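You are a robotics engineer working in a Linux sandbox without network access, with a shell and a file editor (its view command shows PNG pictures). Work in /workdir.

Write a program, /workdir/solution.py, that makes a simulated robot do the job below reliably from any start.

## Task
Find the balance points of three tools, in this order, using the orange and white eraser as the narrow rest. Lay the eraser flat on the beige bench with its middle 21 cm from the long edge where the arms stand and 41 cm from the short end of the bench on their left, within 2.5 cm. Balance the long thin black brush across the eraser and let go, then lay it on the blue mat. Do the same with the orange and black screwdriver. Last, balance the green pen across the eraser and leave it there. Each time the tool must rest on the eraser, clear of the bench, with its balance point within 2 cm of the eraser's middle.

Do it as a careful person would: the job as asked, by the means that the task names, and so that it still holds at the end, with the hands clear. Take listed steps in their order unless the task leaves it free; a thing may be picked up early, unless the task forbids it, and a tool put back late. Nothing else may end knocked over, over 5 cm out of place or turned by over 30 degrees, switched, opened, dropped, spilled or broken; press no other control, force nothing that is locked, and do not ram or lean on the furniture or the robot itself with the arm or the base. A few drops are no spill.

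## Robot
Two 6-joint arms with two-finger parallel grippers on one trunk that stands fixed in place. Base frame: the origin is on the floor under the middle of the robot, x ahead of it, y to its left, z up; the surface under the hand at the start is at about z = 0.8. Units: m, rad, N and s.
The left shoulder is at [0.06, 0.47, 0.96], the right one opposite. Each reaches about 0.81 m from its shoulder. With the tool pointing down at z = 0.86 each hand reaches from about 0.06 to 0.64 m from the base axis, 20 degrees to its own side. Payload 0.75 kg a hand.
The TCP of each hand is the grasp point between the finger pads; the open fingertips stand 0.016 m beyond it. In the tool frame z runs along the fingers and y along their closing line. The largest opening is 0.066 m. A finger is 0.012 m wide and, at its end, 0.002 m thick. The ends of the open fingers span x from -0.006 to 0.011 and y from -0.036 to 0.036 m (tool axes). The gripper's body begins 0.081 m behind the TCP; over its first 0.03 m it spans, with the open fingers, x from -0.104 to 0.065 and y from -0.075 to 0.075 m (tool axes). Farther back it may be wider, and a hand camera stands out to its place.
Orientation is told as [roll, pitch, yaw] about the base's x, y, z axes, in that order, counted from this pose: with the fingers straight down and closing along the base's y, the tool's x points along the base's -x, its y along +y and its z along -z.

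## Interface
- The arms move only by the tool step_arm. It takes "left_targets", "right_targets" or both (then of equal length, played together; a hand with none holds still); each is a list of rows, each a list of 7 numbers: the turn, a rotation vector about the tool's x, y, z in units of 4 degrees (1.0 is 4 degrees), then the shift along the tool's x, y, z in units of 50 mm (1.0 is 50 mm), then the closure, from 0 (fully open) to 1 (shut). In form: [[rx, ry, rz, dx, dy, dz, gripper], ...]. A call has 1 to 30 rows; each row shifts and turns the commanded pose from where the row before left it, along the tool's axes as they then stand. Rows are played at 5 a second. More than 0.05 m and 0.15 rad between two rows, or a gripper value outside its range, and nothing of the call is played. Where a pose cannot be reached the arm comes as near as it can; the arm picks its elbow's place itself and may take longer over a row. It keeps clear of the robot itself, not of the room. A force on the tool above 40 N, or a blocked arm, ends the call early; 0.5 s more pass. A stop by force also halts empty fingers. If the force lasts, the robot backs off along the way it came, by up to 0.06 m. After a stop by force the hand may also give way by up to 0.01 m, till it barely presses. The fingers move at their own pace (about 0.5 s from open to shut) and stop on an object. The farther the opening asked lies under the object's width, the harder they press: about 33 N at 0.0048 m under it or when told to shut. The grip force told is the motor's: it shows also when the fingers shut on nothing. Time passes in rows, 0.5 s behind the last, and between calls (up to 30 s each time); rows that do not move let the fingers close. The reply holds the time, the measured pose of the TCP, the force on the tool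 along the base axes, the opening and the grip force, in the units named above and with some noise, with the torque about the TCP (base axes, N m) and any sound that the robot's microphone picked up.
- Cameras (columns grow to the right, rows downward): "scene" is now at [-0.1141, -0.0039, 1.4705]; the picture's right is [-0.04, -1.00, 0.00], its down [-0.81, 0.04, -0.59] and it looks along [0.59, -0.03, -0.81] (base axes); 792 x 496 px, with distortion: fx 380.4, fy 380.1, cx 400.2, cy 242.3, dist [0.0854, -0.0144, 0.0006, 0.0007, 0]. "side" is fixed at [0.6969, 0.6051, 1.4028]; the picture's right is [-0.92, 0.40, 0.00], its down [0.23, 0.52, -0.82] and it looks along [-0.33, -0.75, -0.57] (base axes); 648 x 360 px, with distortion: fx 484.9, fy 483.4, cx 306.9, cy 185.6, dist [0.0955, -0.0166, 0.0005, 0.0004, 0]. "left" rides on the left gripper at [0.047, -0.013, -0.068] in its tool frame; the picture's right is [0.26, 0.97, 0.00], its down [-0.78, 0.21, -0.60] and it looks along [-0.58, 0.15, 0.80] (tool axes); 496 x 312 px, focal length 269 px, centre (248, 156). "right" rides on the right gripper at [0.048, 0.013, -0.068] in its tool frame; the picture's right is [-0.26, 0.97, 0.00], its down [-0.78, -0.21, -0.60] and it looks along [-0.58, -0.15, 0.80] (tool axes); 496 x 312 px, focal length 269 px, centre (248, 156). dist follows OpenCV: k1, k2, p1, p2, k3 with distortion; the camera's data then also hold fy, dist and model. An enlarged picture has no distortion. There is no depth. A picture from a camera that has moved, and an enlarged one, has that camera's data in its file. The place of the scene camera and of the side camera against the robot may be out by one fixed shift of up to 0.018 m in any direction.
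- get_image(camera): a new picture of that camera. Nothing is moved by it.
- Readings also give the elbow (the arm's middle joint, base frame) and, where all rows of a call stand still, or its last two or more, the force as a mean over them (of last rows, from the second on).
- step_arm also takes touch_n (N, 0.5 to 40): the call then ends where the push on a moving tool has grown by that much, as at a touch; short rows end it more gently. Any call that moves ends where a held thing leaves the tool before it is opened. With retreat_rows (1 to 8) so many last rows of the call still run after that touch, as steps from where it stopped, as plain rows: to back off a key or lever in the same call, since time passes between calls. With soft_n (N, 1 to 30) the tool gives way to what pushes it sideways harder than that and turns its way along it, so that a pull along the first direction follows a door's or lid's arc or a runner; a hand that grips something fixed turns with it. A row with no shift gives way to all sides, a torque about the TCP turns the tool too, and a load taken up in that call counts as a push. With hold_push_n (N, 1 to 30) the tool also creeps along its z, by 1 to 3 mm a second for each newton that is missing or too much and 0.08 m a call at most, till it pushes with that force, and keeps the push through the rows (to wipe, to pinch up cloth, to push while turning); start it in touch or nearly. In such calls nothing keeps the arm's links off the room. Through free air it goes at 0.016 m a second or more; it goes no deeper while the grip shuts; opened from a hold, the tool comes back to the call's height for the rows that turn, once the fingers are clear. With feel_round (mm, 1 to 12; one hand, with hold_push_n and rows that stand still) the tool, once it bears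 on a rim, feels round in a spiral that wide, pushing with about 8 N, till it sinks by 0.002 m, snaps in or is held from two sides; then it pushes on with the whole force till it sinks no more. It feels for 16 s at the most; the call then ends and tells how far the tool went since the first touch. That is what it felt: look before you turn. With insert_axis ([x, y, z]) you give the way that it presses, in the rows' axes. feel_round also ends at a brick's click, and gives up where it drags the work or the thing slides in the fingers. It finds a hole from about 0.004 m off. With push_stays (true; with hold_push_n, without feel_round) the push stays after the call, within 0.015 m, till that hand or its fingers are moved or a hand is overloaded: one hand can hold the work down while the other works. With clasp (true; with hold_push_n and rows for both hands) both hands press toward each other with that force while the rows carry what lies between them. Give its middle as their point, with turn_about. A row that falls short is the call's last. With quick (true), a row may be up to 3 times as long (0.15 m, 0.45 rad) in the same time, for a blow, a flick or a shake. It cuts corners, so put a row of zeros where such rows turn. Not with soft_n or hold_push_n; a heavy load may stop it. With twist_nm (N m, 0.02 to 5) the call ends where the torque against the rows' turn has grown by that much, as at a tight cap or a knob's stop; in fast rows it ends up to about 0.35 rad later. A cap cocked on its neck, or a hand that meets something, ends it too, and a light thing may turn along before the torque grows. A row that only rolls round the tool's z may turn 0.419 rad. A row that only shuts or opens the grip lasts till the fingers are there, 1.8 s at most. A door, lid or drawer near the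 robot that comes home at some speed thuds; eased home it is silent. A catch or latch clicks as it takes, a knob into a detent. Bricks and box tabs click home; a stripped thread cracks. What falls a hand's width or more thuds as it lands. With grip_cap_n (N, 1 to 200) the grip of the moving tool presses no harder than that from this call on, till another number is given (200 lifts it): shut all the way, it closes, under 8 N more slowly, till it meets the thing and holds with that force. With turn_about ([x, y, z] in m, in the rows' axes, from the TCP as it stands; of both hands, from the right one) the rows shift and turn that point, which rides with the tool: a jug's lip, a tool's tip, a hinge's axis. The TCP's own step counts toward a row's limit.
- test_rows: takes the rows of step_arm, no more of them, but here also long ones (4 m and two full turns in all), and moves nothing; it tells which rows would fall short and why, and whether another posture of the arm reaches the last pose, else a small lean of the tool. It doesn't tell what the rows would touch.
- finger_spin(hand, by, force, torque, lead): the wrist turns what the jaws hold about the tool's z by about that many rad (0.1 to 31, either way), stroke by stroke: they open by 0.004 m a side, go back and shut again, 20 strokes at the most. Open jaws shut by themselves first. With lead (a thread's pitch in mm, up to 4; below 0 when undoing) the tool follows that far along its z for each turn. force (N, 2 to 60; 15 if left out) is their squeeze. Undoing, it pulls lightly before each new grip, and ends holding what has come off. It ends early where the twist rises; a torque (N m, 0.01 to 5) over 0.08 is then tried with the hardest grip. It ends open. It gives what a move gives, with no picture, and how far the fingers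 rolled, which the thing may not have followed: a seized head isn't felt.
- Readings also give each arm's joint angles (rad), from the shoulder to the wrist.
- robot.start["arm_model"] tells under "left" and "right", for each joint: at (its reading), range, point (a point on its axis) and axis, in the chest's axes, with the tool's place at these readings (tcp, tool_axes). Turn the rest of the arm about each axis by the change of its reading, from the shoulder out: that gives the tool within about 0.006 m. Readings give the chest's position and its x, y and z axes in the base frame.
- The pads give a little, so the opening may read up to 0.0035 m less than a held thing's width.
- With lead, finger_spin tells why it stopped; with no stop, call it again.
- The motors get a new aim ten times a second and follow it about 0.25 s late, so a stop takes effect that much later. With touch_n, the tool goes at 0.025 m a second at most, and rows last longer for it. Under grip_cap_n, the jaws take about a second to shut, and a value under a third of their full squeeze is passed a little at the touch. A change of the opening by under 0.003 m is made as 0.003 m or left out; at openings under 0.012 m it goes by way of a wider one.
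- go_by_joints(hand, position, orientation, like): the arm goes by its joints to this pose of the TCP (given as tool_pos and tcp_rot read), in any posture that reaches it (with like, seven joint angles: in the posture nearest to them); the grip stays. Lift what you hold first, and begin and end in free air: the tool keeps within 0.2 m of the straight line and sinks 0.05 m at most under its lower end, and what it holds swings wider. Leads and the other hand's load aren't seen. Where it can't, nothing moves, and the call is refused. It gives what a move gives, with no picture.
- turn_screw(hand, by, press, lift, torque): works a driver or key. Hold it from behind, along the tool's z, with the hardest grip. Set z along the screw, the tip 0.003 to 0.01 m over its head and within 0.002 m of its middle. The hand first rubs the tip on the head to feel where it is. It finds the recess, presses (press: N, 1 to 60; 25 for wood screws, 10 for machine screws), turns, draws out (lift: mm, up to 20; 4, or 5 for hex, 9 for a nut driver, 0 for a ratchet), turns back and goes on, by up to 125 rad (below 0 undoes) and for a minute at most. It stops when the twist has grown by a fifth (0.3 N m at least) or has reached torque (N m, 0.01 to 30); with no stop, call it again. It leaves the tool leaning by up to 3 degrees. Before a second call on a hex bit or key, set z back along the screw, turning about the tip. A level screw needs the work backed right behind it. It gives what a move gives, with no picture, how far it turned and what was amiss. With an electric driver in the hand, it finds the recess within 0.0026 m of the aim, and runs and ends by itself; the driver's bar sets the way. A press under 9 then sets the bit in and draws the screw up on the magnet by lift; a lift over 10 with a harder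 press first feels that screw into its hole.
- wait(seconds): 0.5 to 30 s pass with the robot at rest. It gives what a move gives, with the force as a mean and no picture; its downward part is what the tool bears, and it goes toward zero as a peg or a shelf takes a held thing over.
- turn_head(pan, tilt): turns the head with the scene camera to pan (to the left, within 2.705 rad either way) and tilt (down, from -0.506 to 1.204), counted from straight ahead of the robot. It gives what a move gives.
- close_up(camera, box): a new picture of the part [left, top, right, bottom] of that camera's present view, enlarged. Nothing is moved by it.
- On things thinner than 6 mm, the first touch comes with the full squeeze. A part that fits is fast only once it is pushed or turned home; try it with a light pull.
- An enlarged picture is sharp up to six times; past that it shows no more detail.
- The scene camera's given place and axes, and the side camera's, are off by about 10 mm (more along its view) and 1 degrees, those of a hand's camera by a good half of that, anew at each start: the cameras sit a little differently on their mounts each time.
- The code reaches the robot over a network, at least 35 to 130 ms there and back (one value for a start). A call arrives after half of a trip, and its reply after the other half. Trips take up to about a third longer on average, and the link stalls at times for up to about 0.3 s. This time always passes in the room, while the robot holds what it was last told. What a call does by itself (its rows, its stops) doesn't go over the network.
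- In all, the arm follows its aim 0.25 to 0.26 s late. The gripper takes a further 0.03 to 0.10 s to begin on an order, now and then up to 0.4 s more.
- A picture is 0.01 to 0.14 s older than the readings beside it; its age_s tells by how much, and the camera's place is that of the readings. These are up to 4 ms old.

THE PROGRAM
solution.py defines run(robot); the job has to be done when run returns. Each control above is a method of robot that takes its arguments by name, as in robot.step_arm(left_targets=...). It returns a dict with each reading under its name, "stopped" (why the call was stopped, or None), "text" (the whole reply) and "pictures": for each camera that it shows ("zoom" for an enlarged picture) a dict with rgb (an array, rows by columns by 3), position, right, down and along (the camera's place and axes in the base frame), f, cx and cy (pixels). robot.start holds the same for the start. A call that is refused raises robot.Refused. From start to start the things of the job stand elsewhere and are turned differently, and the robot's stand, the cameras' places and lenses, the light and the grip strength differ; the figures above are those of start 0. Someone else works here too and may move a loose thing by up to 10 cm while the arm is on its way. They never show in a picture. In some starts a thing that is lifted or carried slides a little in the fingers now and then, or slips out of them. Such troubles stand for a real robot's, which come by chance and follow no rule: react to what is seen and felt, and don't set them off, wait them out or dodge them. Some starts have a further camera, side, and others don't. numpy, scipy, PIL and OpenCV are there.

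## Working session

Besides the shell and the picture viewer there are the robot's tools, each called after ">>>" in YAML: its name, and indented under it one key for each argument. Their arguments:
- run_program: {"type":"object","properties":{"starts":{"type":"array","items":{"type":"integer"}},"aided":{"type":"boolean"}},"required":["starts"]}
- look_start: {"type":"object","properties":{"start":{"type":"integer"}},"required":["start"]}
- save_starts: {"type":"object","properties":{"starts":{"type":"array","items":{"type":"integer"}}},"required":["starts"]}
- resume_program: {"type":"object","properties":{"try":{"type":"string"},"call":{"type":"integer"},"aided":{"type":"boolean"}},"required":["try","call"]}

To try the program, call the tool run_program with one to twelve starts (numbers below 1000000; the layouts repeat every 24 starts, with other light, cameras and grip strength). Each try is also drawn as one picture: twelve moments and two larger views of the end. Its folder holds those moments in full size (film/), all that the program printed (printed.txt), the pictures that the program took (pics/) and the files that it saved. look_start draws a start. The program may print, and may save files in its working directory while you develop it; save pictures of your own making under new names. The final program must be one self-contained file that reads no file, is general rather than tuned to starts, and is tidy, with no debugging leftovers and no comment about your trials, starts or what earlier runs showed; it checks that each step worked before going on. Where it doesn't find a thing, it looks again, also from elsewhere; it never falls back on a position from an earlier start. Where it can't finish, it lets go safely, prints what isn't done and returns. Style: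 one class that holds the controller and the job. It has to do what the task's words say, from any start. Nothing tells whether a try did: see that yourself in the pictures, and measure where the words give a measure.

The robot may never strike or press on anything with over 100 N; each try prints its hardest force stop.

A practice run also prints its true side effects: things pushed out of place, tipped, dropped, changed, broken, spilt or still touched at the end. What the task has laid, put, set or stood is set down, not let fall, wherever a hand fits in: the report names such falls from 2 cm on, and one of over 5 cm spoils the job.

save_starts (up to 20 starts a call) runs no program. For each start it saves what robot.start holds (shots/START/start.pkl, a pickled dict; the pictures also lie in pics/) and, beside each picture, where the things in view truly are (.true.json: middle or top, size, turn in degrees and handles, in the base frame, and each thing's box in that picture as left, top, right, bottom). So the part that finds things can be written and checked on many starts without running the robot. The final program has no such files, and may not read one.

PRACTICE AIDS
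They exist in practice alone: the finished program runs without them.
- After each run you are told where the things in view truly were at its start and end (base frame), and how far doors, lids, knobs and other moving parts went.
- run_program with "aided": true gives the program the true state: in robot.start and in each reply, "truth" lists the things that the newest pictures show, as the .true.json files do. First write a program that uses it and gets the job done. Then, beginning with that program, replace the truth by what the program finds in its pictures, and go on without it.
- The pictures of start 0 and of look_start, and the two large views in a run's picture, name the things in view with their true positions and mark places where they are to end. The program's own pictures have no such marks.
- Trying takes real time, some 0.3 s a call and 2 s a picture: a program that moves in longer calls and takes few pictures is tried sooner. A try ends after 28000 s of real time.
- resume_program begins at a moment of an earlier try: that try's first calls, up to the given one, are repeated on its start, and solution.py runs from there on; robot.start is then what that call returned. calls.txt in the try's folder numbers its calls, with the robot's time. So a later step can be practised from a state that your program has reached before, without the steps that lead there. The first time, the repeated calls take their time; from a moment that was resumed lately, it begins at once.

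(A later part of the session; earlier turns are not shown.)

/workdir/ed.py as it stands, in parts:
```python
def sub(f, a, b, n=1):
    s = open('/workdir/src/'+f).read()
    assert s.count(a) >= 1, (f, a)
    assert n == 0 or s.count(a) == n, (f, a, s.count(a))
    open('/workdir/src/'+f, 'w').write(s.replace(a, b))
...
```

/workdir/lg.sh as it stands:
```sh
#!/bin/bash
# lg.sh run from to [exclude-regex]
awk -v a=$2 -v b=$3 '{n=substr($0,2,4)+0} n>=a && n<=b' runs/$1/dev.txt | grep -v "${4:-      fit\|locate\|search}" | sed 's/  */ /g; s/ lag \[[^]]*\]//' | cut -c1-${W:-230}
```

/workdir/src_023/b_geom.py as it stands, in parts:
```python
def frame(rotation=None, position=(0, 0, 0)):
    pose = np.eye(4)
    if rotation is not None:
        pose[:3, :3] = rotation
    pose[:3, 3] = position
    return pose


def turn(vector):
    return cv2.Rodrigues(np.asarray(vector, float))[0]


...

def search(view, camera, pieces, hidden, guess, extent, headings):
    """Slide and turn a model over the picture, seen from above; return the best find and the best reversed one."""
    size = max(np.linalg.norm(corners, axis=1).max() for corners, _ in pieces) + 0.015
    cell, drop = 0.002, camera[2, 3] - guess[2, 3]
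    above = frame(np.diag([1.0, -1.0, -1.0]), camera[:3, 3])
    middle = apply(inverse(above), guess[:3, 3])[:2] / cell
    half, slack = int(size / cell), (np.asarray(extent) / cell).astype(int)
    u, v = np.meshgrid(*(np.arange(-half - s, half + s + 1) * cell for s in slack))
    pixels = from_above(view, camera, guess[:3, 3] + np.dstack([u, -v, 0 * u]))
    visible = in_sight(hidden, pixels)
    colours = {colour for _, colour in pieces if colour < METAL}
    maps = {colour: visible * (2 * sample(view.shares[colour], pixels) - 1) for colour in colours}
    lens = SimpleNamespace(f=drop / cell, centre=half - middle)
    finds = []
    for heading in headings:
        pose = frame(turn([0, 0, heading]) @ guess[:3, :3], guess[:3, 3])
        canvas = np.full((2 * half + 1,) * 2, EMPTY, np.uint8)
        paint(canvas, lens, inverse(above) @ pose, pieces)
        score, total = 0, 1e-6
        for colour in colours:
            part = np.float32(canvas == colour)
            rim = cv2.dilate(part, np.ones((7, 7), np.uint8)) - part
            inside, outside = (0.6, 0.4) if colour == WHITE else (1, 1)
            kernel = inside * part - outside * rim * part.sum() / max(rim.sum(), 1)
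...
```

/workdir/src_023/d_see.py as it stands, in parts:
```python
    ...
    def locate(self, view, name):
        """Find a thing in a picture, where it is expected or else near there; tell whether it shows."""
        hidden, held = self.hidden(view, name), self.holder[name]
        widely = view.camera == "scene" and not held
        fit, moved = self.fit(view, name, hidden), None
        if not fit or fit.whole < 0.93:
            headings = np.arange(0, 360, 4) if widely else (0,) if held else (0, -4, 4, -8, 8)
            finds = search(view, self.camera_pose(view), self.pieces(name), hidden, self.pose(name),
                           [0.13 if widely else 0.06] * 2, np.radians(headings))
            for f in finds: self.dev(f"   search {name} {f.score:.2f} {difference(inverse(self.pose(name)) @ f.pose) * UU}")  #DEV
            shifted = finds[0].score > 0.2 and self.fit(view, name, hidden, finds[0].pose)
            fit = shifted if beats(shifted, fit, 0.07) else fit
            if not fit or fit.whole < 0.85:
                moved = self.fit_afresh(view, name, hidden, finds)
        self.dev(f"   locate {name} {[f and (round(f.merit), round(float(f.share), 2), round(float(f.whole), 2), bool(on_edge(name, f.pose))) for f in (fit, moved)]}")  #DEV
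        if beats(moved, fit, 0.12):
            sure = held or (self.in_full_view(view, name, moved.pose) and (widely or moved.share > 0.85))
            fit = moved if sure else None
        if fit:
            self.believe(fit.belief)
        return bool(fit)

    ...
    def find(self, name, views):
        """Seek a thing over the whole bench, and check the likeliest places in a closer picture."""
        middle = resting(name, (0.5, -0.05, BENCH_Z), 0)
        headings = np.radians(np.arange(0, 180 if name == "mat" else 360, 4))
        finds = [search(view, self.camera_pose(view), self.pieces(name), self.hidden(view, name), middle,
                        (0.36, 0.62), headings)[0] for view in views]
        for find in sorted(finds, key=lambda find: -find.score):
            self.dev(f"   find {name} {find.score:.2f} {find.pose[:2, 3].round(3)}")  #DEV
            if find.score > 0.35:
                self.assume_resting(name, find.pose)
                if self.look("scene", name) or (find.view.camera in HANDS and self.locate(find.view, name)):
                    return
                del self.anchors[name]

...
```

>>> run_program:
  starts: [125,123,131,135]
  aided: true

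```text
start 125: the program ran to its end; ended at 377 s after 319 calls; force stops 0; side effects: none; picture: runs/024_start125/film.png
truly, at the start (base frame, m): eraser middle [0.278, -0.068, 0.806], turned 180.0 degrees; test bench top [0.61, -0.55, 0.8], turned 180.0 degrees; flux brush middle [0.302, 0.03, 0.804], turned 180.0 degrees; rework mat top [0.611, -0.197, 0.802], turned -1.0 degrees; cross screwdriver middle [0.407, 0.259, 0.815], turned 180.0 degrees; pen middle [0.365, -0.187, 0.805], turned 180.0 degrees; rework mat middle [0.611, -0.197, 0.801], turned -1.0 degrees; small board tray middle [0.612, -0.475, 0.832], turned 180.0 degrees
truly, at the end (base frame, m): eraser middle [0.419, -0.097, 0.806], turned -180.0 degrees; test bench top [0.61, -0.55, 0.8], turned 180.0 degrees; flux brush middle [0.57, -0.166, 0.807], turned -151.0 degrees; rework mat top [0.611, -0.197, 0.802], turned -1.0 degrees; cross screwdriver middle [0.611, -0.217, 0.818], turned 30.0 degrees; pen middle [0.417, -0.098, 0.817], turned -90.0 degrees; near tester start button middle [0.502, -0.882, 0.931], slid to -0.0 (shut 0.0, open 0.004); small board tray middle [0.612, -0.475, 0.832], turned 180.0 degrees
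truly, parts that move: near tester start button slides from 0 (shut) to 4 (open) mm: -0 at the start, -0 to -0 on the way, -0 at the end; tray clamp air switch turns from 0 (shut) to 90 (open) degrees: 0 at the start, 0 to 0 on the way, 0 at the end; main switch turns from 0 (shut) to 90 (open) degrees: 90 at the start, 90 to 90 on the way, 90 at the end
The brush balances 81 mm from its tip.
BAL brush True under 12.0 pitch 0.1 eraser at [-1.8  1.4] true [-2.  2.] tilt 0 [0.812, 0.821]
The screwdriver balances 119 mm from its tip.
BAL screwdriver True under 8.1 pitch -0.1 eraser at [-16.9  -1.2] true [-17.   -0.7] tilt 4 [0.806, 0.849]
The pen balances 72 mm from its tip.
BAL pen True under 12.3 pitch -0.1 eraser at [-0.6  0.2] true [-1.  2.] tilt 0 [0.812, 0.822]
Done: the brush and the screwdriver lie on the mat, and the pen is balanced.

start 123: the program ran to its end; ended at 339 s after 284 calls; force stops 0; side effects: none; picture: runs/024_start123/film.png
truly, at the start (base frame, m): eraser middle [0.368, -0.057, 0.806], turned 180.0 degrees; test bench top [0.61, -0.55, 0.8], turned 180.0 degrees; flux brush middle [0.306, 0.007, 0.804], turned 180.0 degrees; rework mat top [0.584, -0.167, 0.802], turned -87.0 degrees; cross screwdriver middle [0.442, 0.086, 0.815], turned 180.0 degrees; pen middle [0.396, -0.323, 0.805], turned 180.0 degrees; rework mat middle [0.584, -0.167, 0.801], turned -87.0 degrees; small board tray middle [0.612, -0.475, 0.832], turned 180.0 degrees
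truly, at the end (base frame, m): eraser middle [0.419, -0.098, 0.806], turned -179.0 degrees; test bench top [0.61, -0.55, 0.8], turned 180.0 degrees; flux brush middle [0.615, -0.195, 0.807], turned -117.0 degrees; rework mat top [0.584, -0.167, 0.802], turned -87.0 degrees; cross screwdriver middle [0.512, -0.17, 0.818], turned 93.0 degrees; pen middle [0.417, -0.096, 0.817], turned -89.0 degrees; small board tray middle [0.612, -0.475, 0.832], turned 180.0 degrees
truly, parts that move: near tester start button slides from 0 (shut) to 4 (open) mm: -0 at the start, -0 to -0 on the way, -0 at the end; tray clamp air switch turns from 0 (shut) to 90 (open) degrees: 0 at the start, 0 to 0 on the way, 0 at the end; main switch turns from 0 (shut) to 90 (open) degrees: 90 at the start, 90 to 90 on the way, 90 at the end
The brush balances 80 mm from its tip.
BAL brush True under 12.0 pitch -0.2 eraser at [-0.3 -2.1] true [ 0. -2.] tilt 0 [0.812, 0.821]
The screwdriver balances 119 mm from its tip.
BAL screwdriver True under 7.9 pitch 0.0 eraser at [-16.8  -0.5] true [-17.   -0.7] tilt 4 [0.806, 0.849]
The pen balances 69 mm from its tip.
BAL pen True under 12.4 pitch -0.4 eraser at [1.7 1.2] true [2. 2.] tilt 0 [0.812, 0.822]
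Done: the brush and the screwdriver lie on the mat, and the pen is balanced.

start 131: the program ran to its end; ended at 430 s after 366 calls; force stops 0; side effects: none; picture: runs/024_start131/film.png
truly, at the start (base frame, m): eraser middle [0.315, -0.142, 0.806], turned 180.0 degrees; test bench top [0.61, -0.55, 0.8], turned 180.0 degrees; flux brush middle [0.281, 0.16, 0.804], turned 180.0 degrees; rework mat top [0.621, -0.099, 0.802], turned 1.0 degrees; cross screwdriver middle [0.378, 0.09, 0.815], turned 180.0 degrees; pen middle [0.394, -0.181, 0.805], turned 180.0 degrees; rework mat middle [0.621, -0.099, 0.801], turned 1.0 degrees; small board tray middle [0.612, -0.475, 0.832], turned 180.0 degrees
truly, at the end (base frame, m): eraser middle [0.418, -0.099, 0.806], turned -180.0 degrees; test bench top [0.61, -0.55, 0.8], turned 180.0 degrees; flux brush middle [0.55, -0.059, 0.807], turned 46.0 degrees; rework mat top [0.622, -0.098, 0.802], turned 1.0 degrees; cross screwdriver middle [0.591, -0.097, 0.818], turned 47.0 degrees; pen middle [0.416, -0.099, 0.817], turned -89.0 degrees; near tester start button middle [0.502, -0.882, 0.931], slid to -0.0 (shut 0.0, open 0.004); small board tray middle [0.612, -0.475, 0.832], turned 180.0 degrees
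truly, parts that move: near tester start button slides from 0 (shut) to 4 (open) mm: -0 at the start, -0 to -0 on the way, -0 at the end
Setback: the pen isn't where it was.
The brush balances 81 mm from its tip.
BAL brush True under 12.2 pitch -0.1 eraser at [-1.2  1.9] true [0. 2.] tilt 0 [0.812, 0.821]
The screwdriver balances 119 mm from its tip.
BAL screwdriver True under 7.8 pitch 0.2 eraser at [-16.6  -1.2] true [-16.  -2.] tilt 4 [0.805, 0.85]
The pen balances 70 mm from its tip.
BAL pen True under 13.2 pitch 0.0 eraser at [0.7 1.3] true [0. 2.] tilt 0 [0.812, 0.822]
Done: the brush and the screwdriver lie on the mat, and the pen is balanced.

start 135: the program ran to its end; ended at 310 s after 272 calls; force stops 0; side effects: none; picture: runs/024_start135/film.png
truly, at the start (base frame, m): eraser middle [0.333, -0.172, 0.806], turned -180.0 degrees; test bench top [0.61, -0.55, 0.8], turned -180.0 degrees; flux brush middle [0.303, 0.012, 0.804], turned -180.0 degrees; rework mat top [0.7, -0.141, 0.802], turned 114.0 degrees; cross screwdriver middle [0.297, 0.198, 0.815], turned -180.0 degrees; pen middle [0.384, -0.249, 0.805], turned -180.0 degrees; small board tray middle [0.612, -0.475, 0.832], turned 180.0 degrees; rework mat middle [0.7, -0.141, 0.801], turned 114.0 degrees
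truly, at the end (base frame, m): eraser middle [0.42, -0.099, 0.806], turned -180.0 degrees; test bench top [0.61, -0.55, 0.8], turned -180.0 degrees; flux brush middle [0.713, -0.189, 0.807], turned -157.0 degrees; rework mat top [0.7, -0.141, 0.802], turned 114.0 degrees; cross screwdriver middle [0.677, -0.084, 0.818], turned 54.0 degrees; pen middle [0.417, -0.1, 0.817], turned -89.0 degrees; small board tray middle [0.612, -0.475, 0.832], turned 180.0 degrees; near tester start button middle [0.502, -0.882, 0.931], slid to -0.0 (shut 0.0, open 0.004)
truly, parts that move: near tester start button slides from 0 (shut) to 4 (open) mm: -0 at the start, -0 to -0 on the way, -0 at the end; tray clamp air switch turns from 0 (shut) to 90 (open) degrees: 0 at the start, 0 to 0 on the way, 0 at the end; main switch turns from 0 (shut) to 90 (open) degrees: 90 at the start, 90 to 90 on the way, 90 at the end
The brush balances 81 mm from its tip.
BAL brush True under 11.9 pitch 0.1 eraser at [-2.  -0.3] true [-2.  0.] tilt 0 [0.812, 0.821]
The screwdriver balances 119 mm from its tip.
BAL screwdriver True under 7.9 pitch -0.3 eraser at [-16.9  -1.4] true [-16.  -1.] tilt 4 [0.806, 0.849]
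The pen balances 71 mm from its tip.
BAL pen True under 11.9 pitch -0.2 eraser at [0.  2.2] true [-0.9  3. ] tilt 0 [0.812, 0.822]
Done: the brush and the screwdriver lie on the mat, and the pen is balanced.
```

```bash
cd /workdir && cp final_023.py solution.py; W=200 ./lg.sh 024_start125 310 330 "xxxx"; echo; grep -h "look .* mat" runs/024_start123/dev.txt | cut -c1-150; grep -h "locate mat" runs/024_start123/dev.txt; echo; grep -h "locate mat" runs/0{19,22,24}_*/dev.txt | grep -v "None\]" | head -40
```

```text
[311 369] fit right pen 95/99 m0
[311 369] search pen 0.83 [-2. 0. 0. 0. 0. 0.]
[311 369] fit right pen 95/99 m0
[311 369] locate pen [(137, 0.96, 0.92, False), None]
[311 369] fit right eraser 41/53 m0
[311 369] search eraser 0.65 [ 2. -0. -0. 0. 0. 0.]
[311 369] fit right eraser 41/53 m0
[311 369] fit right eraser 44/57 m0
[311 369] fit right eraser 45/64 m5
[311 369] locate eraser [(81, 0.77, 0.81, False), (84, 0.77, 0.78, False)]
[311 369] fit right mat 32/34 m0
[311 369] fit right brush 137/138 m0
[311 369] fit right screwdriver 31/31 m2
[311 369] look right pen [420.6 -97.3 814. ] h-90.0 p-0.5 ERR [ 3.6 0.7 -3. ] h0.0 tilt 0 [0.812, 0.822]
[311 369] look right eraser [420.5 -98.8 806. ] h-179.0 p0.2 ERR [ 1.5 -1.8 0. ] h1.0 tilt 0 [0.8, 0.812]
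[312 369] fit scene pen 191/231 m3
[312 369] search pen 0.71 [ 2. 4. -0. 0. 0. 0.]
[312 369] search pen 0.46 [-42. 2. -0.4 -1.6 1.1 180. ]
[312 369] fit scene pen 192/232 m3
[312 369] fit scene pen 193/231 m1
[312 369] fit scene pen 105/233 m1
[312 369] locate pen [(272, 0.83, 0.83, False), (303, 0.84, 0.88, False)]
[312 369] fit scene eraser 119/131 m2
[312 369] locate eraser [(278, 0.91, 0.96, False), None]
[312 369] fit scene mat 60/63 m2
[312 369] fit scene brush 89/94 m0
[312 369] look scene pen [420.9 -99.5 817.1] h-90.1 p-0.1 ERR [ 3.9 -1.5 0.1] h-0.1 tilt 0 [0.812, 0.822]
[312 369] look scene eraser [421. -98.9 806.1] h-179.5 p0.2 ERR [ 2. -1.9 0.1] h0.5 tilt 0 [0.8, 0.812]
[312 369] BAL pen True under 12.3 pitch -0.1 eraser at [-0.6 0.2] true [-1. 2.] tilt 0 [0.812, 0.822]
[312 369] SURVEY
[313 374] move right by [-161.7 -370.9 125.4] err [ 0.8 -0.4 0. ] [ 0.2 -0.1 0. ] tips 233.9 F[1.8, 0.0, -9.3] w65.9
[315 375] fit scene pen 190/233 m0
[315 375] search pen 0.70 [0. 0. 0. 0. 0. 0.]
[315 375] search pen 0.47 [-44. -0.1 -0.1 -0.4 -1.3 180. ]
[315 375] fit scene pen 190/233 m0
[315 375] fit scene pen 193/229 m1
[315 375] fit scene pen 102/227 m1
[315 375] locate pen [(267, 0.82, 0.81, False), (299, 0.84, 0.88, False)]
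[315 375] fit scene mat 67/71 m2
[315 375] fit scene eraser 122/131 m0
[315 375] fit scene brush 121/125 m0
[315 375] fit scene screwdriver 86/124 m1
[315 375] look scene pen [421. -99.5 817. ] h-90.1 p-0.2 ERR [ 4. -1.5 0. ] h-0.1 tilt 0 [0.812, 0.822]
[316 375] fit scene screwdriver 321/415 m1
[316 375] search screwdriver 0.83 [-1.7 1. -0.1 0. 0. 0. ]
[316 375] search screwdriver 0.57 [-108.4 -5.5 -7.1 11.3 -0.1 -171.6]
[316 375] fit scene screwdriver 324/416 m1
[316 375] fit scene screwdriver 325/411 m0
[316 375] fit scene screwdriver 88/366 m2
[316 375] locate screwdriver [(718, 0.77, 0.84, False), (738, 0.79, 0.86, False)]
[316 375] fit scene mat 165/165 m2
[316 375] fit scene brush 271/275 m0
[316 375] look scene screwdriver [ 612.7 -218.6 815.8] h29.4 p-3.7 ERR [ 1.7 -1.6 -2.2] h-0.6 tilt 0 [0.803, 0.834]
[317 375] fit scene brush 264/268 m0
[317 375] locate brush [(425, 0.99, 0.98, False), None]
[317 375] fit scene mat 173/174 m1
[317 375] fit scene eraser 26/26 m0
[317 375] fit scene screwdriver 324/404 m1
[317 375] look scene brush [ 572.2 -167.4 807.6] h-150.7 p0.3 ERR [ 2.2 -1.4 0.6] h0.3 tilt 0 [0.803, 0.812]
[318 375] fit scene eraser 123/131 m0
[318 375] locate eraser [(288, 0.94, 0.97, False), None]
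[318 375] fit scene mat 64/68 m1
[318 375] fit scene brush 104/107 m0
[318 375] fit scene screwdriver 56/71 m0
[318 375] fit scene pen 194/235 m0
[318 375] look scene eraser [421.1 -98.9 806. ] h-179.7 p0.2 ERR [ 2.1 -1.9 0. ] h0.3 tilt 0 [0.8, 0.812]
[319 375] fit scene mat 148/149 m2
[319 375] locate mat [(369, 0.99, 0.99, False), None]
[319 375] fit scene eraser 43/47 m0
[319 375] fit scene brush 174/175 m0
[319 375] fit scene screwdriver 214/267 m1
[319 375] fit scene pen 134/168 m0
[319 375] look scene mat [ 613. -198.2 801.1] h-0.4 p0.1 ERR [ 2. -1.2 0.1] h0.6 tilt 0 [0.8, 0.803] (old)
[319 375] bench [254.3 308.2 800.2] h0.2 p-0.0 ERR [-0.7 -1.8 0.2] h0.2 tilt 0 None
[319 375] left joints [ 1.2 -0.3 0. -3.4 0.6 -0.5] mount [-1.1 -4.2 -2.5 0.1 -0.1 0.5]
[319 375] right joints [ 0.9 0.1 -0.3 -2.8 -0.4 0.1] mount [ -2.8 -0.9 -10. 0.3 0.5 0.4]
[319 375] cpu 25

[ 15    11]   look scene mat [ 575.6 -167.   801.3] h92.8 p0.0 ERR [-8.4  0.   0.3] h179.8 tilt 0 [0.8, 0.803] (old)
[113   133]   look right MISSED mat [ 581.7 -167.3  801.3] h92.9 p0.0 ERR [-2.3 -0.3  0.3] h179.9 tilt 0 [0.8, 0.803]
[114   133]   look scene mat [ 581.4 -166.9  801.3] h92.9 p0.0 ERR [-2.6  0.1  0.3] h179.9 tilt 0 [0.8, 0.803]
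[221   266]   look right MISSED mat [ 580.4 -164.8  801.1] h93.0 p0.1 ERR [-3.6  2.2  0.1] h180.0 tilt 0 [0.8, 0.803]
[222   266]   look scene mat [ 580.5 -164.7  801.1] h93.0 p0.1 ERR [-3.5  2.3  0.1] h180.0 tilt 0 [0.8, 0.803]
[284   337]   look scene mat [ 580.4 -164.8  801. ] h93.0 p0.1 ERR [-3.6  2.2  0. ] h-180.0 tilt 0 [0.8, 0.803] (old)
[ 15    11]    locate mat [(309, 0.97, 0.98, False), None]
[113   133]    locate mat [None, None]
[114   133]    locate mat [(262, 0.98, 0.99, False), None]
[221   266]    locate mat [None, None]
[222   266]    locate mat [(197, 0.98, 0.99, False), None]
[284   337]    locate mat [(314, 0.99, 1.0, False), None]

[127   140]    locate mat [(267, 0.76, 0.82, False), (327, 0.95, 0.93, False)]
[366   429]    locate mat [(275, 0.89, 0.84, False), (367, 1.0, 1.0, False)]
```

```bash
cd /workdir && python - <<'E'
from ed import *
sub('b_geom.py','''def search(view,''','''def all_turns(name):
    """The turns (degrees) in which to seek a thing; the mat looks the same after half a turn."""
    return np.arange(-88, 92 if name == "mat" else 272, 4)


def search(view,''')
sub('b_geom.py','guess, extent, headings):','guess, extent, turns):')
sub('b_geom.py','''    for heading in headings:
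        pose = frame(turn([0, 0, heading]) @ guess''','''    for angle in np.radians(turns):
        pose = frame(turn([0, 0, angle]) @ guess''')
sub('d_see.py','headings = np.arange(0, 360, 4) if widely','turns = all_turns(name) if widely')
sub('d_see.py','* 2, np.radians(headings))','* 2, turns)')
sub('d_see.py','''        headings = np.radians(np.arange(0, 180 if name == "mat" else 360, 4))
''','')
sub('d_see.py','(0.36, 0.62), headings)','(0.36, 0.62), all_turns(name))')
E
grep -n "headings" src/*.py; ./build.sh dev; grep -n "isn't where" -B12 runs/024_start131/printed.txt | head -3; grep -n "MISSED pen" runs/024_start131/dev.txt | cut -c1-160
```

```text
1480 solution.py
1:Setback: the pen isn't where it was.
70:[ 22    26]   look right MISSED pen [ 399.2 -187.7  804.9] h179.8 p-0.0 ERR [58.2 -7.7 -0.1] h-0.2 tilt 0 [0.8, 0.81]
78:[ 23    26]   look scene MISSED pen [ 399.2 -187.7  804.9] h179.8 p-0.0 ERR [58.2 -7.7 -0.1] h-0.2 tilt 0 [0.8, 0.81]
887:[334   393]   look scene MISSED pen [ 388.9 -262.6  820.7] h179.6 p0.1 ERR [ 3.9 -4.6 -0.3] h-0.4 tilt 0 [0.815, 0.826] inhand [-21.5  -0.1  11.5] [-0.  -0.
```

>>> run_program:
  starts: [144,146,148,150,154,156,158,161,163,164,165,166]
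  aided: true

```text
start 144: the program ran to its end; ended at 309 s after 269 calls; force stops 0; side effects: none; picture: runs/025_start144/film.png
truly, at the start (base frame, m): eraser middle [0.277, -0.063, 0.806], turned -180.0 degrees; test bench top [0.61, -0.55, 0.8], turned -180.0 degrees; flux brush middle [0.401, -0.018, 0.804], turned -180.0 degrees; rework mat top [0.662, -0.111, 0.802], turned 80.0 degrees; cross screwdriver middle [0.321, 0.198, 0.815], turned -180.0 degrees; pen middle [0.441, -0.23, 0.805], turned -180.0 degrees; rework mat middle [0.662, -0.111, 0.801], turned 80.0 degrees; small board tray middle [0.612, -0.475, 0.832], turned 180.0 degrees
truly, at the end (base frame, m): eraser middle [0.419, -0.101, 0.806], turned 179.0 degrees; test bench top [0.61, -0.55, 0.8], turned -180.0 degrees; flux brush middle [0.638, -0.083, 0.807], turned -145.0 degrees; rework mat top [0.662, -0.11, 0.802], turned 80.0 degrees; cross screwdriver middle [0.657, -0.139, 0.818], turned 35.0 degrees; pen middle [0.416, -0.102, 0.817], turned -90.0 degrees; near tester start button middle [0.502, -0.882, 0.931], slid to -0.0 (shut 0.0, open 0.004); small board tray middle [0.612, -0.475, 0.832], turned 180.0 degrees
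truly, parts that move: tray clamp air switch turns from 0 (shut) to 90 (open) degrees: 0 at the start, 0 to 0 on the way, 0 at the end; near tester start button slides from 0 (shut) to 4 (open) mm: -0 at the start, -0 to -0 on the way, -0 at the end
The brush balances 81 mm from its tip.
BAL brush True under 11.6 pitch -0.0 eraser at [-1.8 -0.8] true [-2.  0.] tilt 0 [0.812, 0.821]
The screwdriver balances 119 mm from its tip.
BAL screwdriver True under 7.4 pitch 0.3 eraser at [-16.4   0. ] true [-16.  -1.] tilt 4 [0.805, 0.85]
The pen balances 72 mm from its tip.
BAL pen True under 12.0 pitch -0.3 eraser at [-0.8  1.4] true [-1.  3.] tilt 0 [0.812, 0.822]
Done: the brush and the screwdriver lie on the mat, and the pen is balanced.

start 146: the program ran to its end; ended at 436 s after 359 calls; force stops 0; side effects: none; picture: runs/025_start146/film.png
truly, at the start (base frame, m): eraser middle [0.393, 0.002, 0.806], turned 180.0 degrees; test bench top [0.61, -0.55, 0.8], turned 180.0 degrees; flux brush middle [0.445, 0.04, 0.804], turned 180.0 degrees; rework mat top [0.673, -0.186, 0.802], turned 8.0 degrees; cross screwdriver middle [0.325, 0.13, 0.815], turned 180.0 degrees; pen middle [0.432, -0.216, 0.805], turned 180.0 degrees; rework mat middle [0.673, -0.186, 0.801], turned 8.0 degrees; small board tray middle [0.612, -0.475, 0.832], turned 180.0 degrees
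truly, at the end (base frame, m): eraser middle [0.421, -0.099, 0.806], turned -180.0 degrees; test bench top [0.61, -0.55, 0.8], turned 180.0 degrees; flux brush middle [0.629, -0.163, 0.807], turned 38.0 degrees; rework mat top [0.673, -0.186, 0.802], turned 8.0 degrees; cross screwdriver middle [0.671, -0.237, 0.818], turned 22.0 degrees; pen middle [0.421, -0.094, 0.817], turned -89.0 degrees; near tester start button middle [0.502, -0.882, 0.931], slid to -0.0 (shut 0.0, open 0.004); small board tray middle [0.612, -0.475, 0.832], turned 180.0 degrees
truly, parts that move: near tester start button slides from 0 (shut) to 4 (open) mm: -0 at the start, -0 to -0 on the way, -0 at the end; tray clamp air switch turns from 0 (shut) to 90 (open) degrees: 0 at the start, 0 to 0 on the way, 0 at the end; main switch turns from 0 (shut) to 90 (open) degrees: 90 at the start, 90 to 90 on the way, 90 at the end
Setback: the eraser isn't where it was.
The brush balances 81 mm from its tip.
BAL brush True under 11.9 pitch 0.1 eraser at [-1.3  1.3] true [0. 1.] tilt 0 [0.812, 0.821]
Setback: the right arm stopped: stopped in row 7 (right hand): the held thing left the tool; the commanded pose is now the measured one.
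Setback: the screwdriver isn't in the fingers.
The screwdriver balances 119 mm from its tip.
BAL screwdriver True under 7.4 pitch 0.0 eraser at [-16.2   1. ] true [-16.    2.3] tilt 22 [0.8, 0.855]
The pen balances 67 mm from its tip.
BAL pen True under 12.4 pitch -0.1 eraser at [ 4.2 -1.5] true [ 5.  -0.1] tilt 0 [0.812, 0.822]
Done: the brush and the screwdriver lie on the mat, and the pen is balanced.

start 148: the program ran to its end; ended at 374 s after 308 calls; force stops 0; side effects: none; picture: runs/025_start148/film.png
truly, at the start (base frame, m): eraser middle [0.395, -0.038, 0.806], turned 180.0 degrees; test bench top [0.61, -0.65, 0.8], turned 180.0 degrees; flux brush middle [0.458, 0.064, 0.804], turned 180.0 degrees; rework mat top [0.699, -0.13, 0.802], turned -169.0 degrees; cross screwdriver middle [0.443, 0.141, 0.815], turned 180.0 degrees; pen middle [0.302, -0.307, 0.805], turned 180.0 degrees; rework mat middle [0.699, -0.13, 0.801], turned -169.0 degrees
truly, at the end (base frame, m): eraser middle [0.42, -0.197, 0.806], turned 180.0 degrees; test bench top [0.61, -0.65, 0.8], turned 180.0 degrees; flux brush middle [0.664, -0.125, 0.807], turned 25.0 degrees; rework mat top [0.698, -0.128, 0.802], turned -170.0 degrees; cross screwdriver middle [0.697, -0.181, 0.818], turned 26.0 degrees; pen middle [0.421, -0.195, 0.817], turned -90.0 degrees; small board tray middle [0.612, -0.575, 0.832], turned 180.0 degrees
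truly, parts that move: tray clamp air switch turns from 0 (shut) to 90 (open) degrees: 0 at the start, 0 to 0 on the way, 0 at the end
The brush balances 81 mm from its tip.
BAL brush True under 11.2 pitch -0.4 eraser at [-1.6 -0.7] true [0. 0.] tilt 0 [0.812, 0.821]
The screwdriver balances 118 mm from its tip.
BAL screwdriver True under 6.9 pitch 0.2 eraser at [-15.8  -3.1] true [-15.   -1.7] tilt 4 [0.805, 0.85]
The pen balances 69 mm from its tip.
BAL pen True under 11.7 pitch -0.2 eraser at [ 2.4 -2.2] true [ 2. -1.] tilt 0 [0.812, 0.822]
Done: the brush and the screwdriver lie on the mat, and the pen is balanced.

start 150: the program ran to its end; ended at 322 s after 274 calls; force stops 0; side effects: none; picture: runs/025_start150/film.png
truly, at the start (base frame, m): eraser middle [0.258, -0.031, 0.806], turned 180.0 degrees; test bench top [0.61, -0.6, 0.8], turned 180.0 degrees; flux brush middle [0.368, 0.053, 0.804], turned 180.0 degrees; rework mat top [0.624, -0.147, 0.802], turned 3.0 degrees; cross screwdriver middle [0.333, 0.199, 0.815], turned 180.0 degrees; pen middle [0.432, -0.35, 0.805], turned 180.0 degrees; rework mat middle [0.624, -0.147, 0.801], turned 3.0 degrees
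truly, at the end (base frame, m): eraser middle [0.418, -0.149, 0.806], turned 179.0 degrees; test bench top [0.61, -0.6, 0.8], turned 180.0 degrees; flux brush middle [0.584, -0.107, 0.807], turned -147.0 degrees; rework mat top [0.624, -0.147, 0.802], turned 3.0 degrees; cross screwdriver middle [0.615, -0.168, 0.818], turned 33.0 degrees; pen middle [0.417, -0.148, 0.817], turned -90.0 degrees; small board tray middle [0.612, -0.525, 0.832], turned 180.0 degrees
truly, parts that move: tray clamp air switch turns from 0 (shut) to 90 (open) degrees: 0 at the start, 0 to 0 on the way, 0 at the end
The brush balances 80 mm from its tip.
BAL brush True under 11.9 pitch 0.0 eraser at [-0.7  0. ] true [-1. -0.] tilt 0 [0.812, 0.821]
The screwdriver balances 119 mm from its tip.
BAL screwdriver True under 7.6 pitch 0.3 eraser at [-16.4  -3.6] true [-16.  -2.] tilt 4 [0.805, 0.85]
The pen balances 70 mm from its tip.
BAL pen True under 12.4 pitch -0.2 eraser at [ 1.  -0.2] true [1. 1.] tilt 0 [0.812, 0.822]
Done: the brush and the screwdriver lie on the mat, and the pen is balanced.

start 154: the program ran to its end; ended at 287 s after 244 calls; force stops 0; side effects: none; picture: runs/025_start154/film.png
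truly, at the start (base frame, m): eraser middle [0.37, 0.101, 0.806], turned 180.0 degrees; test bench top [0.61, -0.45, 0.8], turned 180.0 degrees; flux brush middle [0.333, 0.266, 0.804], turned 180.0 degrees; rework mat top [0.614, 0.103, 0.802], turned -89.0 degrees; cross screwdriver middle [0.458, 0.351, 0.815], turned 180.0 degrees; pen middle [0.304, -0.222, 0.805], turned 180.0 degrees; rework mat middle [0.614, 0.103, 0.801], turned -89.0 degrees
truly, at the end (base frame, m): eraser middle [0.419, 0.0, 0.806], turned 180.0 degrees; test bench top [0.61, -0.45, 0.8], turned 180.0 degrees; flux brush middle [0.597, 0.07, 0.807], turned 136.0 degrees; rework mat top [0.613, 0.102, 0.802], turned -89.0 degrees; cross screwdriver middle [0.601, 0.144, 0.818], turned 137.0 degrees; pen middle [0.418, 0.0, 0.817], turned -90.0 degrees; near tester power switch middle [0.566, -0.773, 0.936], turned to 90.0 degrees (shut 0.0, open 90.0)
truly, parts that move: near tester power switch turns from 0 (shut) to 90 (open) degrees: 90 at the start, 90 to 90 on the way, 90 at the end; spray bottle trigger turns from 0 (shut) to 20 (open) degrees: -0 at the start, -0 to -0 on the way, -0 at the end
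The brush balances 80 mm from its tip.
BAL brush True under 12.2 pitch 0.3 eraser at [-0.2  1.8] true [-0.  2.] tilt 0 [0.812, 0.821]
The screwdriver balances 121 mm from its tip.
BAL screwdriver True under 8.4 pitch -0.7 eraser at [-18.8  -3.8] true [-18.9  -3.3] tilt 3 [0.807, 0.848]
The pen balances 72 mm from its tip.
BAL pen True under 12.7 pitch -0.1 eraser at [-0.6 -0.2] true [0. 1.] tilt 0 [0.812, 0.822]
Done: the brush and the screwdriver lie on the mat, and the pen is balanced.

start 156: the program ran to its end; ended at 391 s after 323 calls; force stops 0; side effects: none; picture: runs/025_start156/film.png
truly, at the start (base frame, m): eraser middle [0.253, -0.007, 0.806], turned -180.0 degrees; test bench top [0.61, -0.6, 0.8], turned -180.0 degrees; flux brush middle [0.44, 0.018, 0.804], turned -180.0 degrees; rework mat top [0.667, -0.214, 0.802], turned 22.0 degrees; cross screwdriver middle [0.396, 0.218, 0.815], turned -180.0 degrees; pen middle [0.368, -0.267, 0.805], turned -180.0 degrees; small board tray middle [0.612, -0.525, 0.832], turned 180.0 degrees; rework mat middle [0.667, -0.214, 0.801], turned 22.0 degrees
truly, at the end (base frame, m): eraser middle [0.419, -0.15, 0.806], turned -180.0 degrees; test bench top [0.61, -0.6, 0.8], turned -180.0 degrees; flux brush middle [0.621, -0.179, 0.807], turned -158.0 degrees; rework mat top [0.667, -0.214, 0.802], turned 22.0 degrees; cross screwdriver middle [0.674, -0.232, 0.818], turned 22.0 degrees; pen middle [0.416, -0.15, 0.817], turned -90.0 degrees; small board tray middle [0.612, -0.525, 0.832], turned 180.0 degrees
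truly, parts that move: tray clamp air switch turns from 0 (shut) to 90 (open) degrees: 0 at the start, 0 to 0 on the way, 0 at the end; main switch turns from 0 (shut) to 90 (open) degrees: 90 at the start, 90 to 90 on the way, 90 at the end
The brush balances 81 mm from its tip.
BAL brush True under 11.6 pitch 0.5 eraser at [-1.2  0.3] true [-1.  1.] tilt 0 [0.812, 0.821]
Setback: the right arm stopped: stopped in row 4 (right hand): the held thing left the tool; the commanded pose is now the measured one.
Setback: the brush isn't in the fingers.
Setback: the right arm stopped: stopped in row 6 (right hand): the held thing left the tool; the commanded pose is now the measured one.
Setback: the screwdriver isn't in the fingers.
The screwdriver balances 118 mm from its tip.
BAL screwdriver True under 7.5 pitch 0.1 eraser at [-16.1  -1.9] true [-15.  -2.] tilt 4 [0.805, 0.85]
The pen balances 71 mm from its tip.
BAL pen True under 12.4 pitch -0.1 eraser at [0.4 1.7] true [0. 3.] tilt 0 [0.812, 0.822]
Done: the brush and the screwdriver lie on the mat, and the pen is balanced.

start 158: the program ran to its end; ended at 323 s after 283 calls; force stops 0; side effects: none; picture: runs/025_start158/film.png
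truly, at the start (base frame, m): eraser middle [0.278, -0.183, 0.806], turned 180.0 degrees; test bench top [0.61, -0.55, 0.8], turned 180.0 degrees; flux brush middle [0.317, 0.017, 0.804], turned 180.0 degrees; rework mat top [0.715, -0.138, 0.802], turned -7.0 degrees; cross screwdriver middle [0.442, 0.112, 0.815], turned 180.0 degrees; pen middle [0.265, -0.233, 0.805], turned 180.0 degrees
truly, at the end (base frame, m): eraser middle [0.419, -0.101, 0.806], turned 180.0 degrees; test bench top [0.61, -0.55, 0.8], turned 180.0 degrees; flux brush middle [0.654, -0.161, 0.807], turned -142.0 degrees; rework mat top [0.717, -0.14, 0.802], turned -7.0 degrees; cross screwdriver middle [0.742, -0.182, 0.811], turned 23.0 degrees; pen middle [0.415, -0.101, 0.817], turned -90.0 degrees; small board tray middle [0.612, -0.475, 0.832], turned 180.0 degrees
truly, parts that move: tray clamp air switch turns from 0 (shut) to 90 (open) degrees: 0 at the start, 0 to 0 on the way, 0 at the end; main switch turns from 0 (shut) to 90 (open) degrees: 90 at the start, 90 to 90 on the way, 90 at the end
The brush balances 81 mm from its tip.
BAL brush True under 11.6 pitch -0.1 eraser at [-1.3  2.3] true [-1.  2.] tilt 0 [0.812, 0.821]
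The screwdriver balances 119 mm from its tip.
BAL screwdriver True under 7.4 pitch 0.2 eraser at [-16.2  -1.5] true [-15.  -1.] tilt 177 [0.8, 0.84]
The pen balances 71 mm from its tip.
BAL pen True under 12.1 pitch -0.3 eraser at [0.1 1.6] true [0. 4.] tilt 0 [0.812, 0.822]
Done: the brush and the screwdriver lie on the mat, and the pen is balanced.

start 161: the program ran to its end; ended at 367 s after 306 calls; force stops 0; side effects: none; picture: runs/025_start161/film.png
truly, at the start (base frame, m): eraser middle [0.325, -0.071, 0.806], turned -180.0 degrees; test bench top [0.61, -0.5, 0.8], turned -180.0 degrees; flux brush middle [0.306, 0.064, 0.804], turned -180.0 degrees; rework mat top [0.662, -0.12, 0.802], turned -165.0 degrees; cross screwdriver middle [0.393, 0.165, 0.815], turned -180.0 degrees; pen middle [0.364, -0.218, 0.805], turned -180.0 degrees; rework mat middle [0.662, -0.12, 0.801], turned -165.0 degrees
truly, at the end (base frame, m): eraser middle [0.42, -0.048, 0.806], turned -180.0 degrees; test bench top [0.61, -0.5, 0.8], turned -180.0 degrees; flux brush middle [0.63, -0.118, 0.807], turned 30.0 degrees; rework mat top [0.662, -0.12, 0.802], turned -166.0 degrees; cross screwdriver middle [0.674, -0.158, 0.818], turned 30.0 degrees; pen middle [0.421, -0.048, 0.816], turned -90.0 degrees; near tester start button middle [0.502, -0.832, 0.931], slid to -0.0 (shut 0.0, open 0.004); near tester reset button middle [0.502, -0.878, 0.931], slid to -0.0 (shut 0.0, open 0.004); near tester power switch middle [0.566, -0.823, 0.936], turned to 90.0 degrees (shut 0.0, open 90.0); small board tray middle [0.612, -0.425, 0.832], turned 180.0 degrees
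truly, parts that move: near tester start button slides from 0 (shut) to 4 (open) mm: -0 at the start, -0 to -0 on the way, -0 at the end; near tester reset button slides from 0 (shut) to 4 (open) mm: -0 at the start, -0 to -0 on the way, -0 at the end; near tester power switch turns from 0 (shut) to 90 (open) degrees: 90 at the start, 90 to 90 on the way, 90 at the end; tray clamp air switch turns from 0 (shut) to 90 (open) degrees: 0 at the start, 0 to 0 on the way, 0 at the end; main switch turns from 0 (shut) to 90 (open) degrees: 90 at the start, 90 to 90 on the way, 90 at the end
The brush balances 82 mm from its tip.
BAL brush True under 11.7 pitch 0.5 eraser at [-2.7 -0.7] true [-1. -1.] tilt 0 [0.812, 0.821]
The screwdriver balances 117 mm from its tip.
BAL screwdriver True under 6.6 pitch 0.9 eraser at [-15.    0.7] true [-14.   0.] tilt 5 [0.804, 0.851]
Setback: the pen isn't where it was.
The pen balances 70 mm from its tip.
BAL pen True under 12.4 pitch 0.0 eraser at [ 0.6 -0.2] true [ 0. -1.] tilt 180 [0.811, 0.821]
Done: the brush and the screwdriver lie on the mat, and the pen is balanced.

start 163: the program ran to its end; ended at 379 s after 314 calls; force stops 0; side effects: none; picture: runs/025_start163/film.png
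truly, at the start (base frame, m): eraser middle [0.33, 0.148, 0.806], turned 180.0 degrees; test bench top [0.61, -0.35, 0.8], turned 180.0 degrees; flux brush middle [0.325, 0.239, 0.804], turned 180.0 degrees; rework mat top [0.66, 0.136, 0.802], turned 106.0 degrees; cross screwdriver middle [0.414, 0.339, 0.815], turned 180.0 degrees; pen middle [0.411, -0.115, 0.805], turned 180.0 degrees; rework mat middle [0.66, 0.136, 0.801], turned 106.0 degrees; sponge middle [0.78, 0.43, 0.816]
truly, at the end (base frame, m): eraser middle [0.419, 0.101, 0.806], turned 179.0 degrees; test bench top [0.61, -0.35, 0.8], turned 180.0 degrees; flux brush middle [0.638, 0.105, 0.807], turned 151.0 degrees; rework mat top [0.66, 0.134, 0.802], turned 106.0 degrees; cross screwdriver middle [0.651, 0.163, 0.818], turned -29.0 degrees; pen middle [0.419, 0.102, 0.817], turned -88.0 degrees; near tester start button middle [0.502, -0.682, 0.931], slid to -0.0 (shut 0.0, open 0.004); near tester reset button middle [0.502, -0.728, 0.931], slid to -0.0 (shut 0.0, open 0.004); near tester power switch middle [0.566, -0.673, 0.936], turned to 90.0 degrees (shut 0.0, open 90.0)
truly, parts that move: near tester start button slides from 0 (shut) to 4 (open) mm: -0 at the start, -0 to -0 on the way, -0 at the end; near tester reset button slides from 0 (shut) to 4 (open) mm: -0 at the start, -0 to -0 on the way, -0 at the end; near tester power switch turns from 0 (shut) to 90 (open) degrees: 90 at the start, 90 to 90 on the way, 90 at the end; tray clamp air switch turns from 0 (shut) to 90 (open) degrees: 0 at the start, 0 to 0 on the way, 0 at the end; spray bottle trigger turns from 0 (shut) to 20 (open) degrees: -0 at the start, -0 to -0 on the way, -0 at the end
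The brush balances 81 mm from its tip.
BAL brush True under 11.3 pitch 0.6 eraser at [-1.6  1.4] true [-1.  2.] tilt 0 [0.812, 0.821]
The screwdriver balances 120 mm from its tip.
BAL screwdriver True under 8.1 pitch -0.2 eraser at [-17.5  -3.2] true [-17.  -3.] tilt 3 [0.806, 0.849]
The pen balances 70 mm from its tip.
BAL pen True under 12.3 pitch -0.5 eraser at [ 0.6 -1.7] true [ 1. -0.] tilt 0 [0.812, 0.822]
Done: the brush and the screwdriver lie on the mat, and the pen is balanced.

start 164: the program ran to its end; ended at 391 s after 337 calls; force stops 0; side effects: none; picture: runs/025_start164/film.png
truly, at the start (base frame, m): eraser middle [0.362, 0.217, 0.806], turned 180.0 degrees; flux brush middle [0.386, 0.271, 0.804], turned 180.0 degrees; rework mat top [0.685, 0.137, 0.802], turned 176.0 degrees; cross screwdriver middle [0.424, 0.338, 0.815], turned 180.0 degrees; pen middle [0.452, -0.093, 0.805], turned 180.0 degrees; rework mat middle [0.685, 0.137, 0.801], turned 176.0 degrees
truly, at the end (base frame, m): eraser middle [0.418, 0.0, 0.806], turned 180.0 degrees; test bench top [0.61, -0.45, 0.8], turned 180.0 degrees; flux brush middle [0.645, 0.109, 0.807], turned 146.0 degrees; rework mat top [0.686, 0.137, 0.802], turned 176.0 degrees; cross screwdriver middle [0.678, 0.157, 0.818], turned -35.0 degrees; pen middle [0.418, 0.001, 0.817], turned -90.0 degrees; near tester power switch middle [0.566, -0.773, 0.936], turned to 90.0 degrees (shut 0.0, open 90.0); small board tray middle [0.612, -0.375, 0.832], turned 180.0 degrees
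truly, parts that move: near tester power switch turns from 0 (shut) to 90 (open) degrees: 90 at the start, 90 to 90 on the way, 90 at the end; spray bottle trigger turns from 0 (shut) to 20 (open) degrees: -0 at the start, -0 to -0 on the way, -0 at the end
The brush balances 81 mm from its tip.
BAL brush True under 11.7 pitch 0.3 eraser at [-1.1 -0.1] true [ 0. -1.] tilt 0 [0.812, 0.821]
The screwdriver balances 119 mm from its tip.
BAL screwdriver True under 8.1 pitch -0.2 eraser at [-17.2  -2.3] true [-17.  -3.] tilt 3 [0.806, 0.849]
The pen balances 70 mm from its tip.
BAL pen True under 12.1 pitch 0.2 eraser at [ 1.  -0.5] true [1. 0.] tilt 0 [0.812, 0.822]
Done: the brush and the screwdriver lie on the mat, and the pen is balanced.

start 165: the program ran to its end; ended at 345 s after 287 calls; force stops 0; side effects: none; picture: runs/025_start165/film.png
truly, at the start (base frame, m): eraser middle [0.379, -0.25, 0.806], turned 180.0 degrees; test bench top [0.61, -0.55, 0.8], turned 180.0 degrees; flux brush middle [0.342, -0.033, 0.804], turned 180.0 degrees; rework mat top [0.721, -0.15, 0.802], turned 3.0 degrees; cross screwdriver middle [0.519, 0.16, 0.815], turned 180.0 degrees; pen middle [0.332, -0.29, 0.805], turned 180.0 degrees; small board tray middle [0.612, -0.475, 0.832], turned 180.0 degrees; rework mat middle [0.721, -0.15, 0.801], turned 3.0 degrees
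truly, at the end (base frame, m): eraser middle [0.418, -0.099, 0.806], turned -180.0 degrees; test bench top [0.61, -0.55, 0.8], turned 180.0 degrees; flux brush middle [0.682, -0.152, 0.807], turned -162.0 degrees; rework mat top [0.721, -0.15, 0.802], turned 3.0 degrees; cross screwdriver middle [0.714, -0.2, 0.818], turned 18.0 degrees; pen middle [0.416, -0.099, 0.817], turned -90.0 degrees; small board tray middle [0.612, -0.475, 0.832], turned 180.0 degrees
truly, parts that move: tray clamp air switch turns from 0 (shut) to 90 (open) degrees: 0 at the start, 0 to 0 on the way, 0 at the end; main switch turns from 0 (shut) to 90 (open) degrees: 90 at the start, 90 to 90 on the way, 90 at the end; spray bottle trigger turns from 0 (shut) to 20 (open) degrees: -0 at the start, -0 to -0 on the way, -0 at the end
The brush balances 80 mm from its tip.
BAL brush True under 11.9 pitch 0.3 eraser at [-0.6 -0.3] true [0. 0.] tilt 0 [0.812, 0.821]
The screwdriver balances 118 mm from its tip.
BAL screwdriver True under 7.1 pitch 0.5 eraser at [-15.6  -1.4] true [-15.  -1.] tilt 4 [0.805, 0.851]
The pen balances 71 mm from its tip.
BAL pen True under 12.3 pitch -0.2 eraser at [-0.   0.3] true [0. 2.] tilt 0 [0.812, 0.822]
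Done: the brush and the screwdriver lie on the mat, and the pen is balanced.

start 166: the program ran to its end; ended at 338 s after 280 calls; force stops 0; side effects: none; picture: runs/025_start166/film.png
truly, at the start (base frame, m): eraser middle [0.311, 0.275, 0.806], turned -180.0 degrees; test bench top [0.61, -0.35, 0.8], turned -180.0 degrees; flux brush middle [0.483, 0.272, 0.804], turned -180.0 degrees; rework mat top [0.631, 0.076, 0.802], turned 87.0 degrees; cross screwdriver middle [0.321, 0.342, 0.815], turned -180.0 degrees; pen middle [0.434, -0.058, 0.805], turned -180.0 degrees; rework mat middle [0.631, 0.076, 0.801], turned 87.0 degrees
truly, at the end (base frame, m): eraser middle [0.418, 0.1, 0.806], turned 180.0 degrees; test bench top [0.61, -0.35, 0.8], turned -180.0 degrees; flux brush middle [0.602, 0.054, 0.807], turned 132.0 degrees; rework mat top [0.632, 0.075, 0.802], turned 87.0 degrees; cross screwdriver middle [0.633, 0.106, 0.818], turned -48.0 degrees; pen middle [0.415, 0.099, 0.817], turned -90.0 degrees; near tester start button middle [0.502, -0.682, 0.931], slid to -0.0 (shut 0.0, open 0.004); near tester reset button middle [0.502, -0.728, 0.931], slid to -0.0 (shut 0.0, open 0.004); near tester power switch middle [0.566, -0.673, 0.936], turned to 90.0 degrees (shut 0.0, open 90.0)
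truly, parts that move: near tester start button slides from 0 (shut) to 4 (open) mm: -0 at the start, -0 to -0 on the way, -0 at the end; near tester reset button slides from 0 (shut) to 4 (open) mm: -0 at the start, -0 to -0 on the way, -0 at the end; near tester power switch turns from 0 (shut) to 90 (open) degrees: 90 at the start, 90 to 90 on the way, 90 at the end; tray clamp air switch turns from 0 (shut) to 90 (open) degrees: 0 at the start, 0 to 0 on the way, 0 at the end; spray bottle trigger turns from 0 (shut) to 20 (open) degrees: -0 at the start, -0 to -0 on the way, -0 at the end
The brush balances 81 mm from its tip.
BAL brush True under 12.1 pitch 0.3 eraser at [-1.2  0.9] true [-1.  1.] tilt 0 [0.812, 0.821]
The screwdriver balances 119 mm from its tip.
BAL screwdriver True under 8.0 pitch 0.1 eraser at [-16.6  -0.4] true [-16.   0.] tilt 4 [0.806, 0.849]
The pen balances 72 mm from its tip.
BAL pen True under 12.3 pitch 0.8 eraser at [-1.2  1.5] true [-1.  3.] tilt 0 [0.812, 0.822]
Done: the brush and the screwdriver lie on the mat, and the pen is balanced.
```

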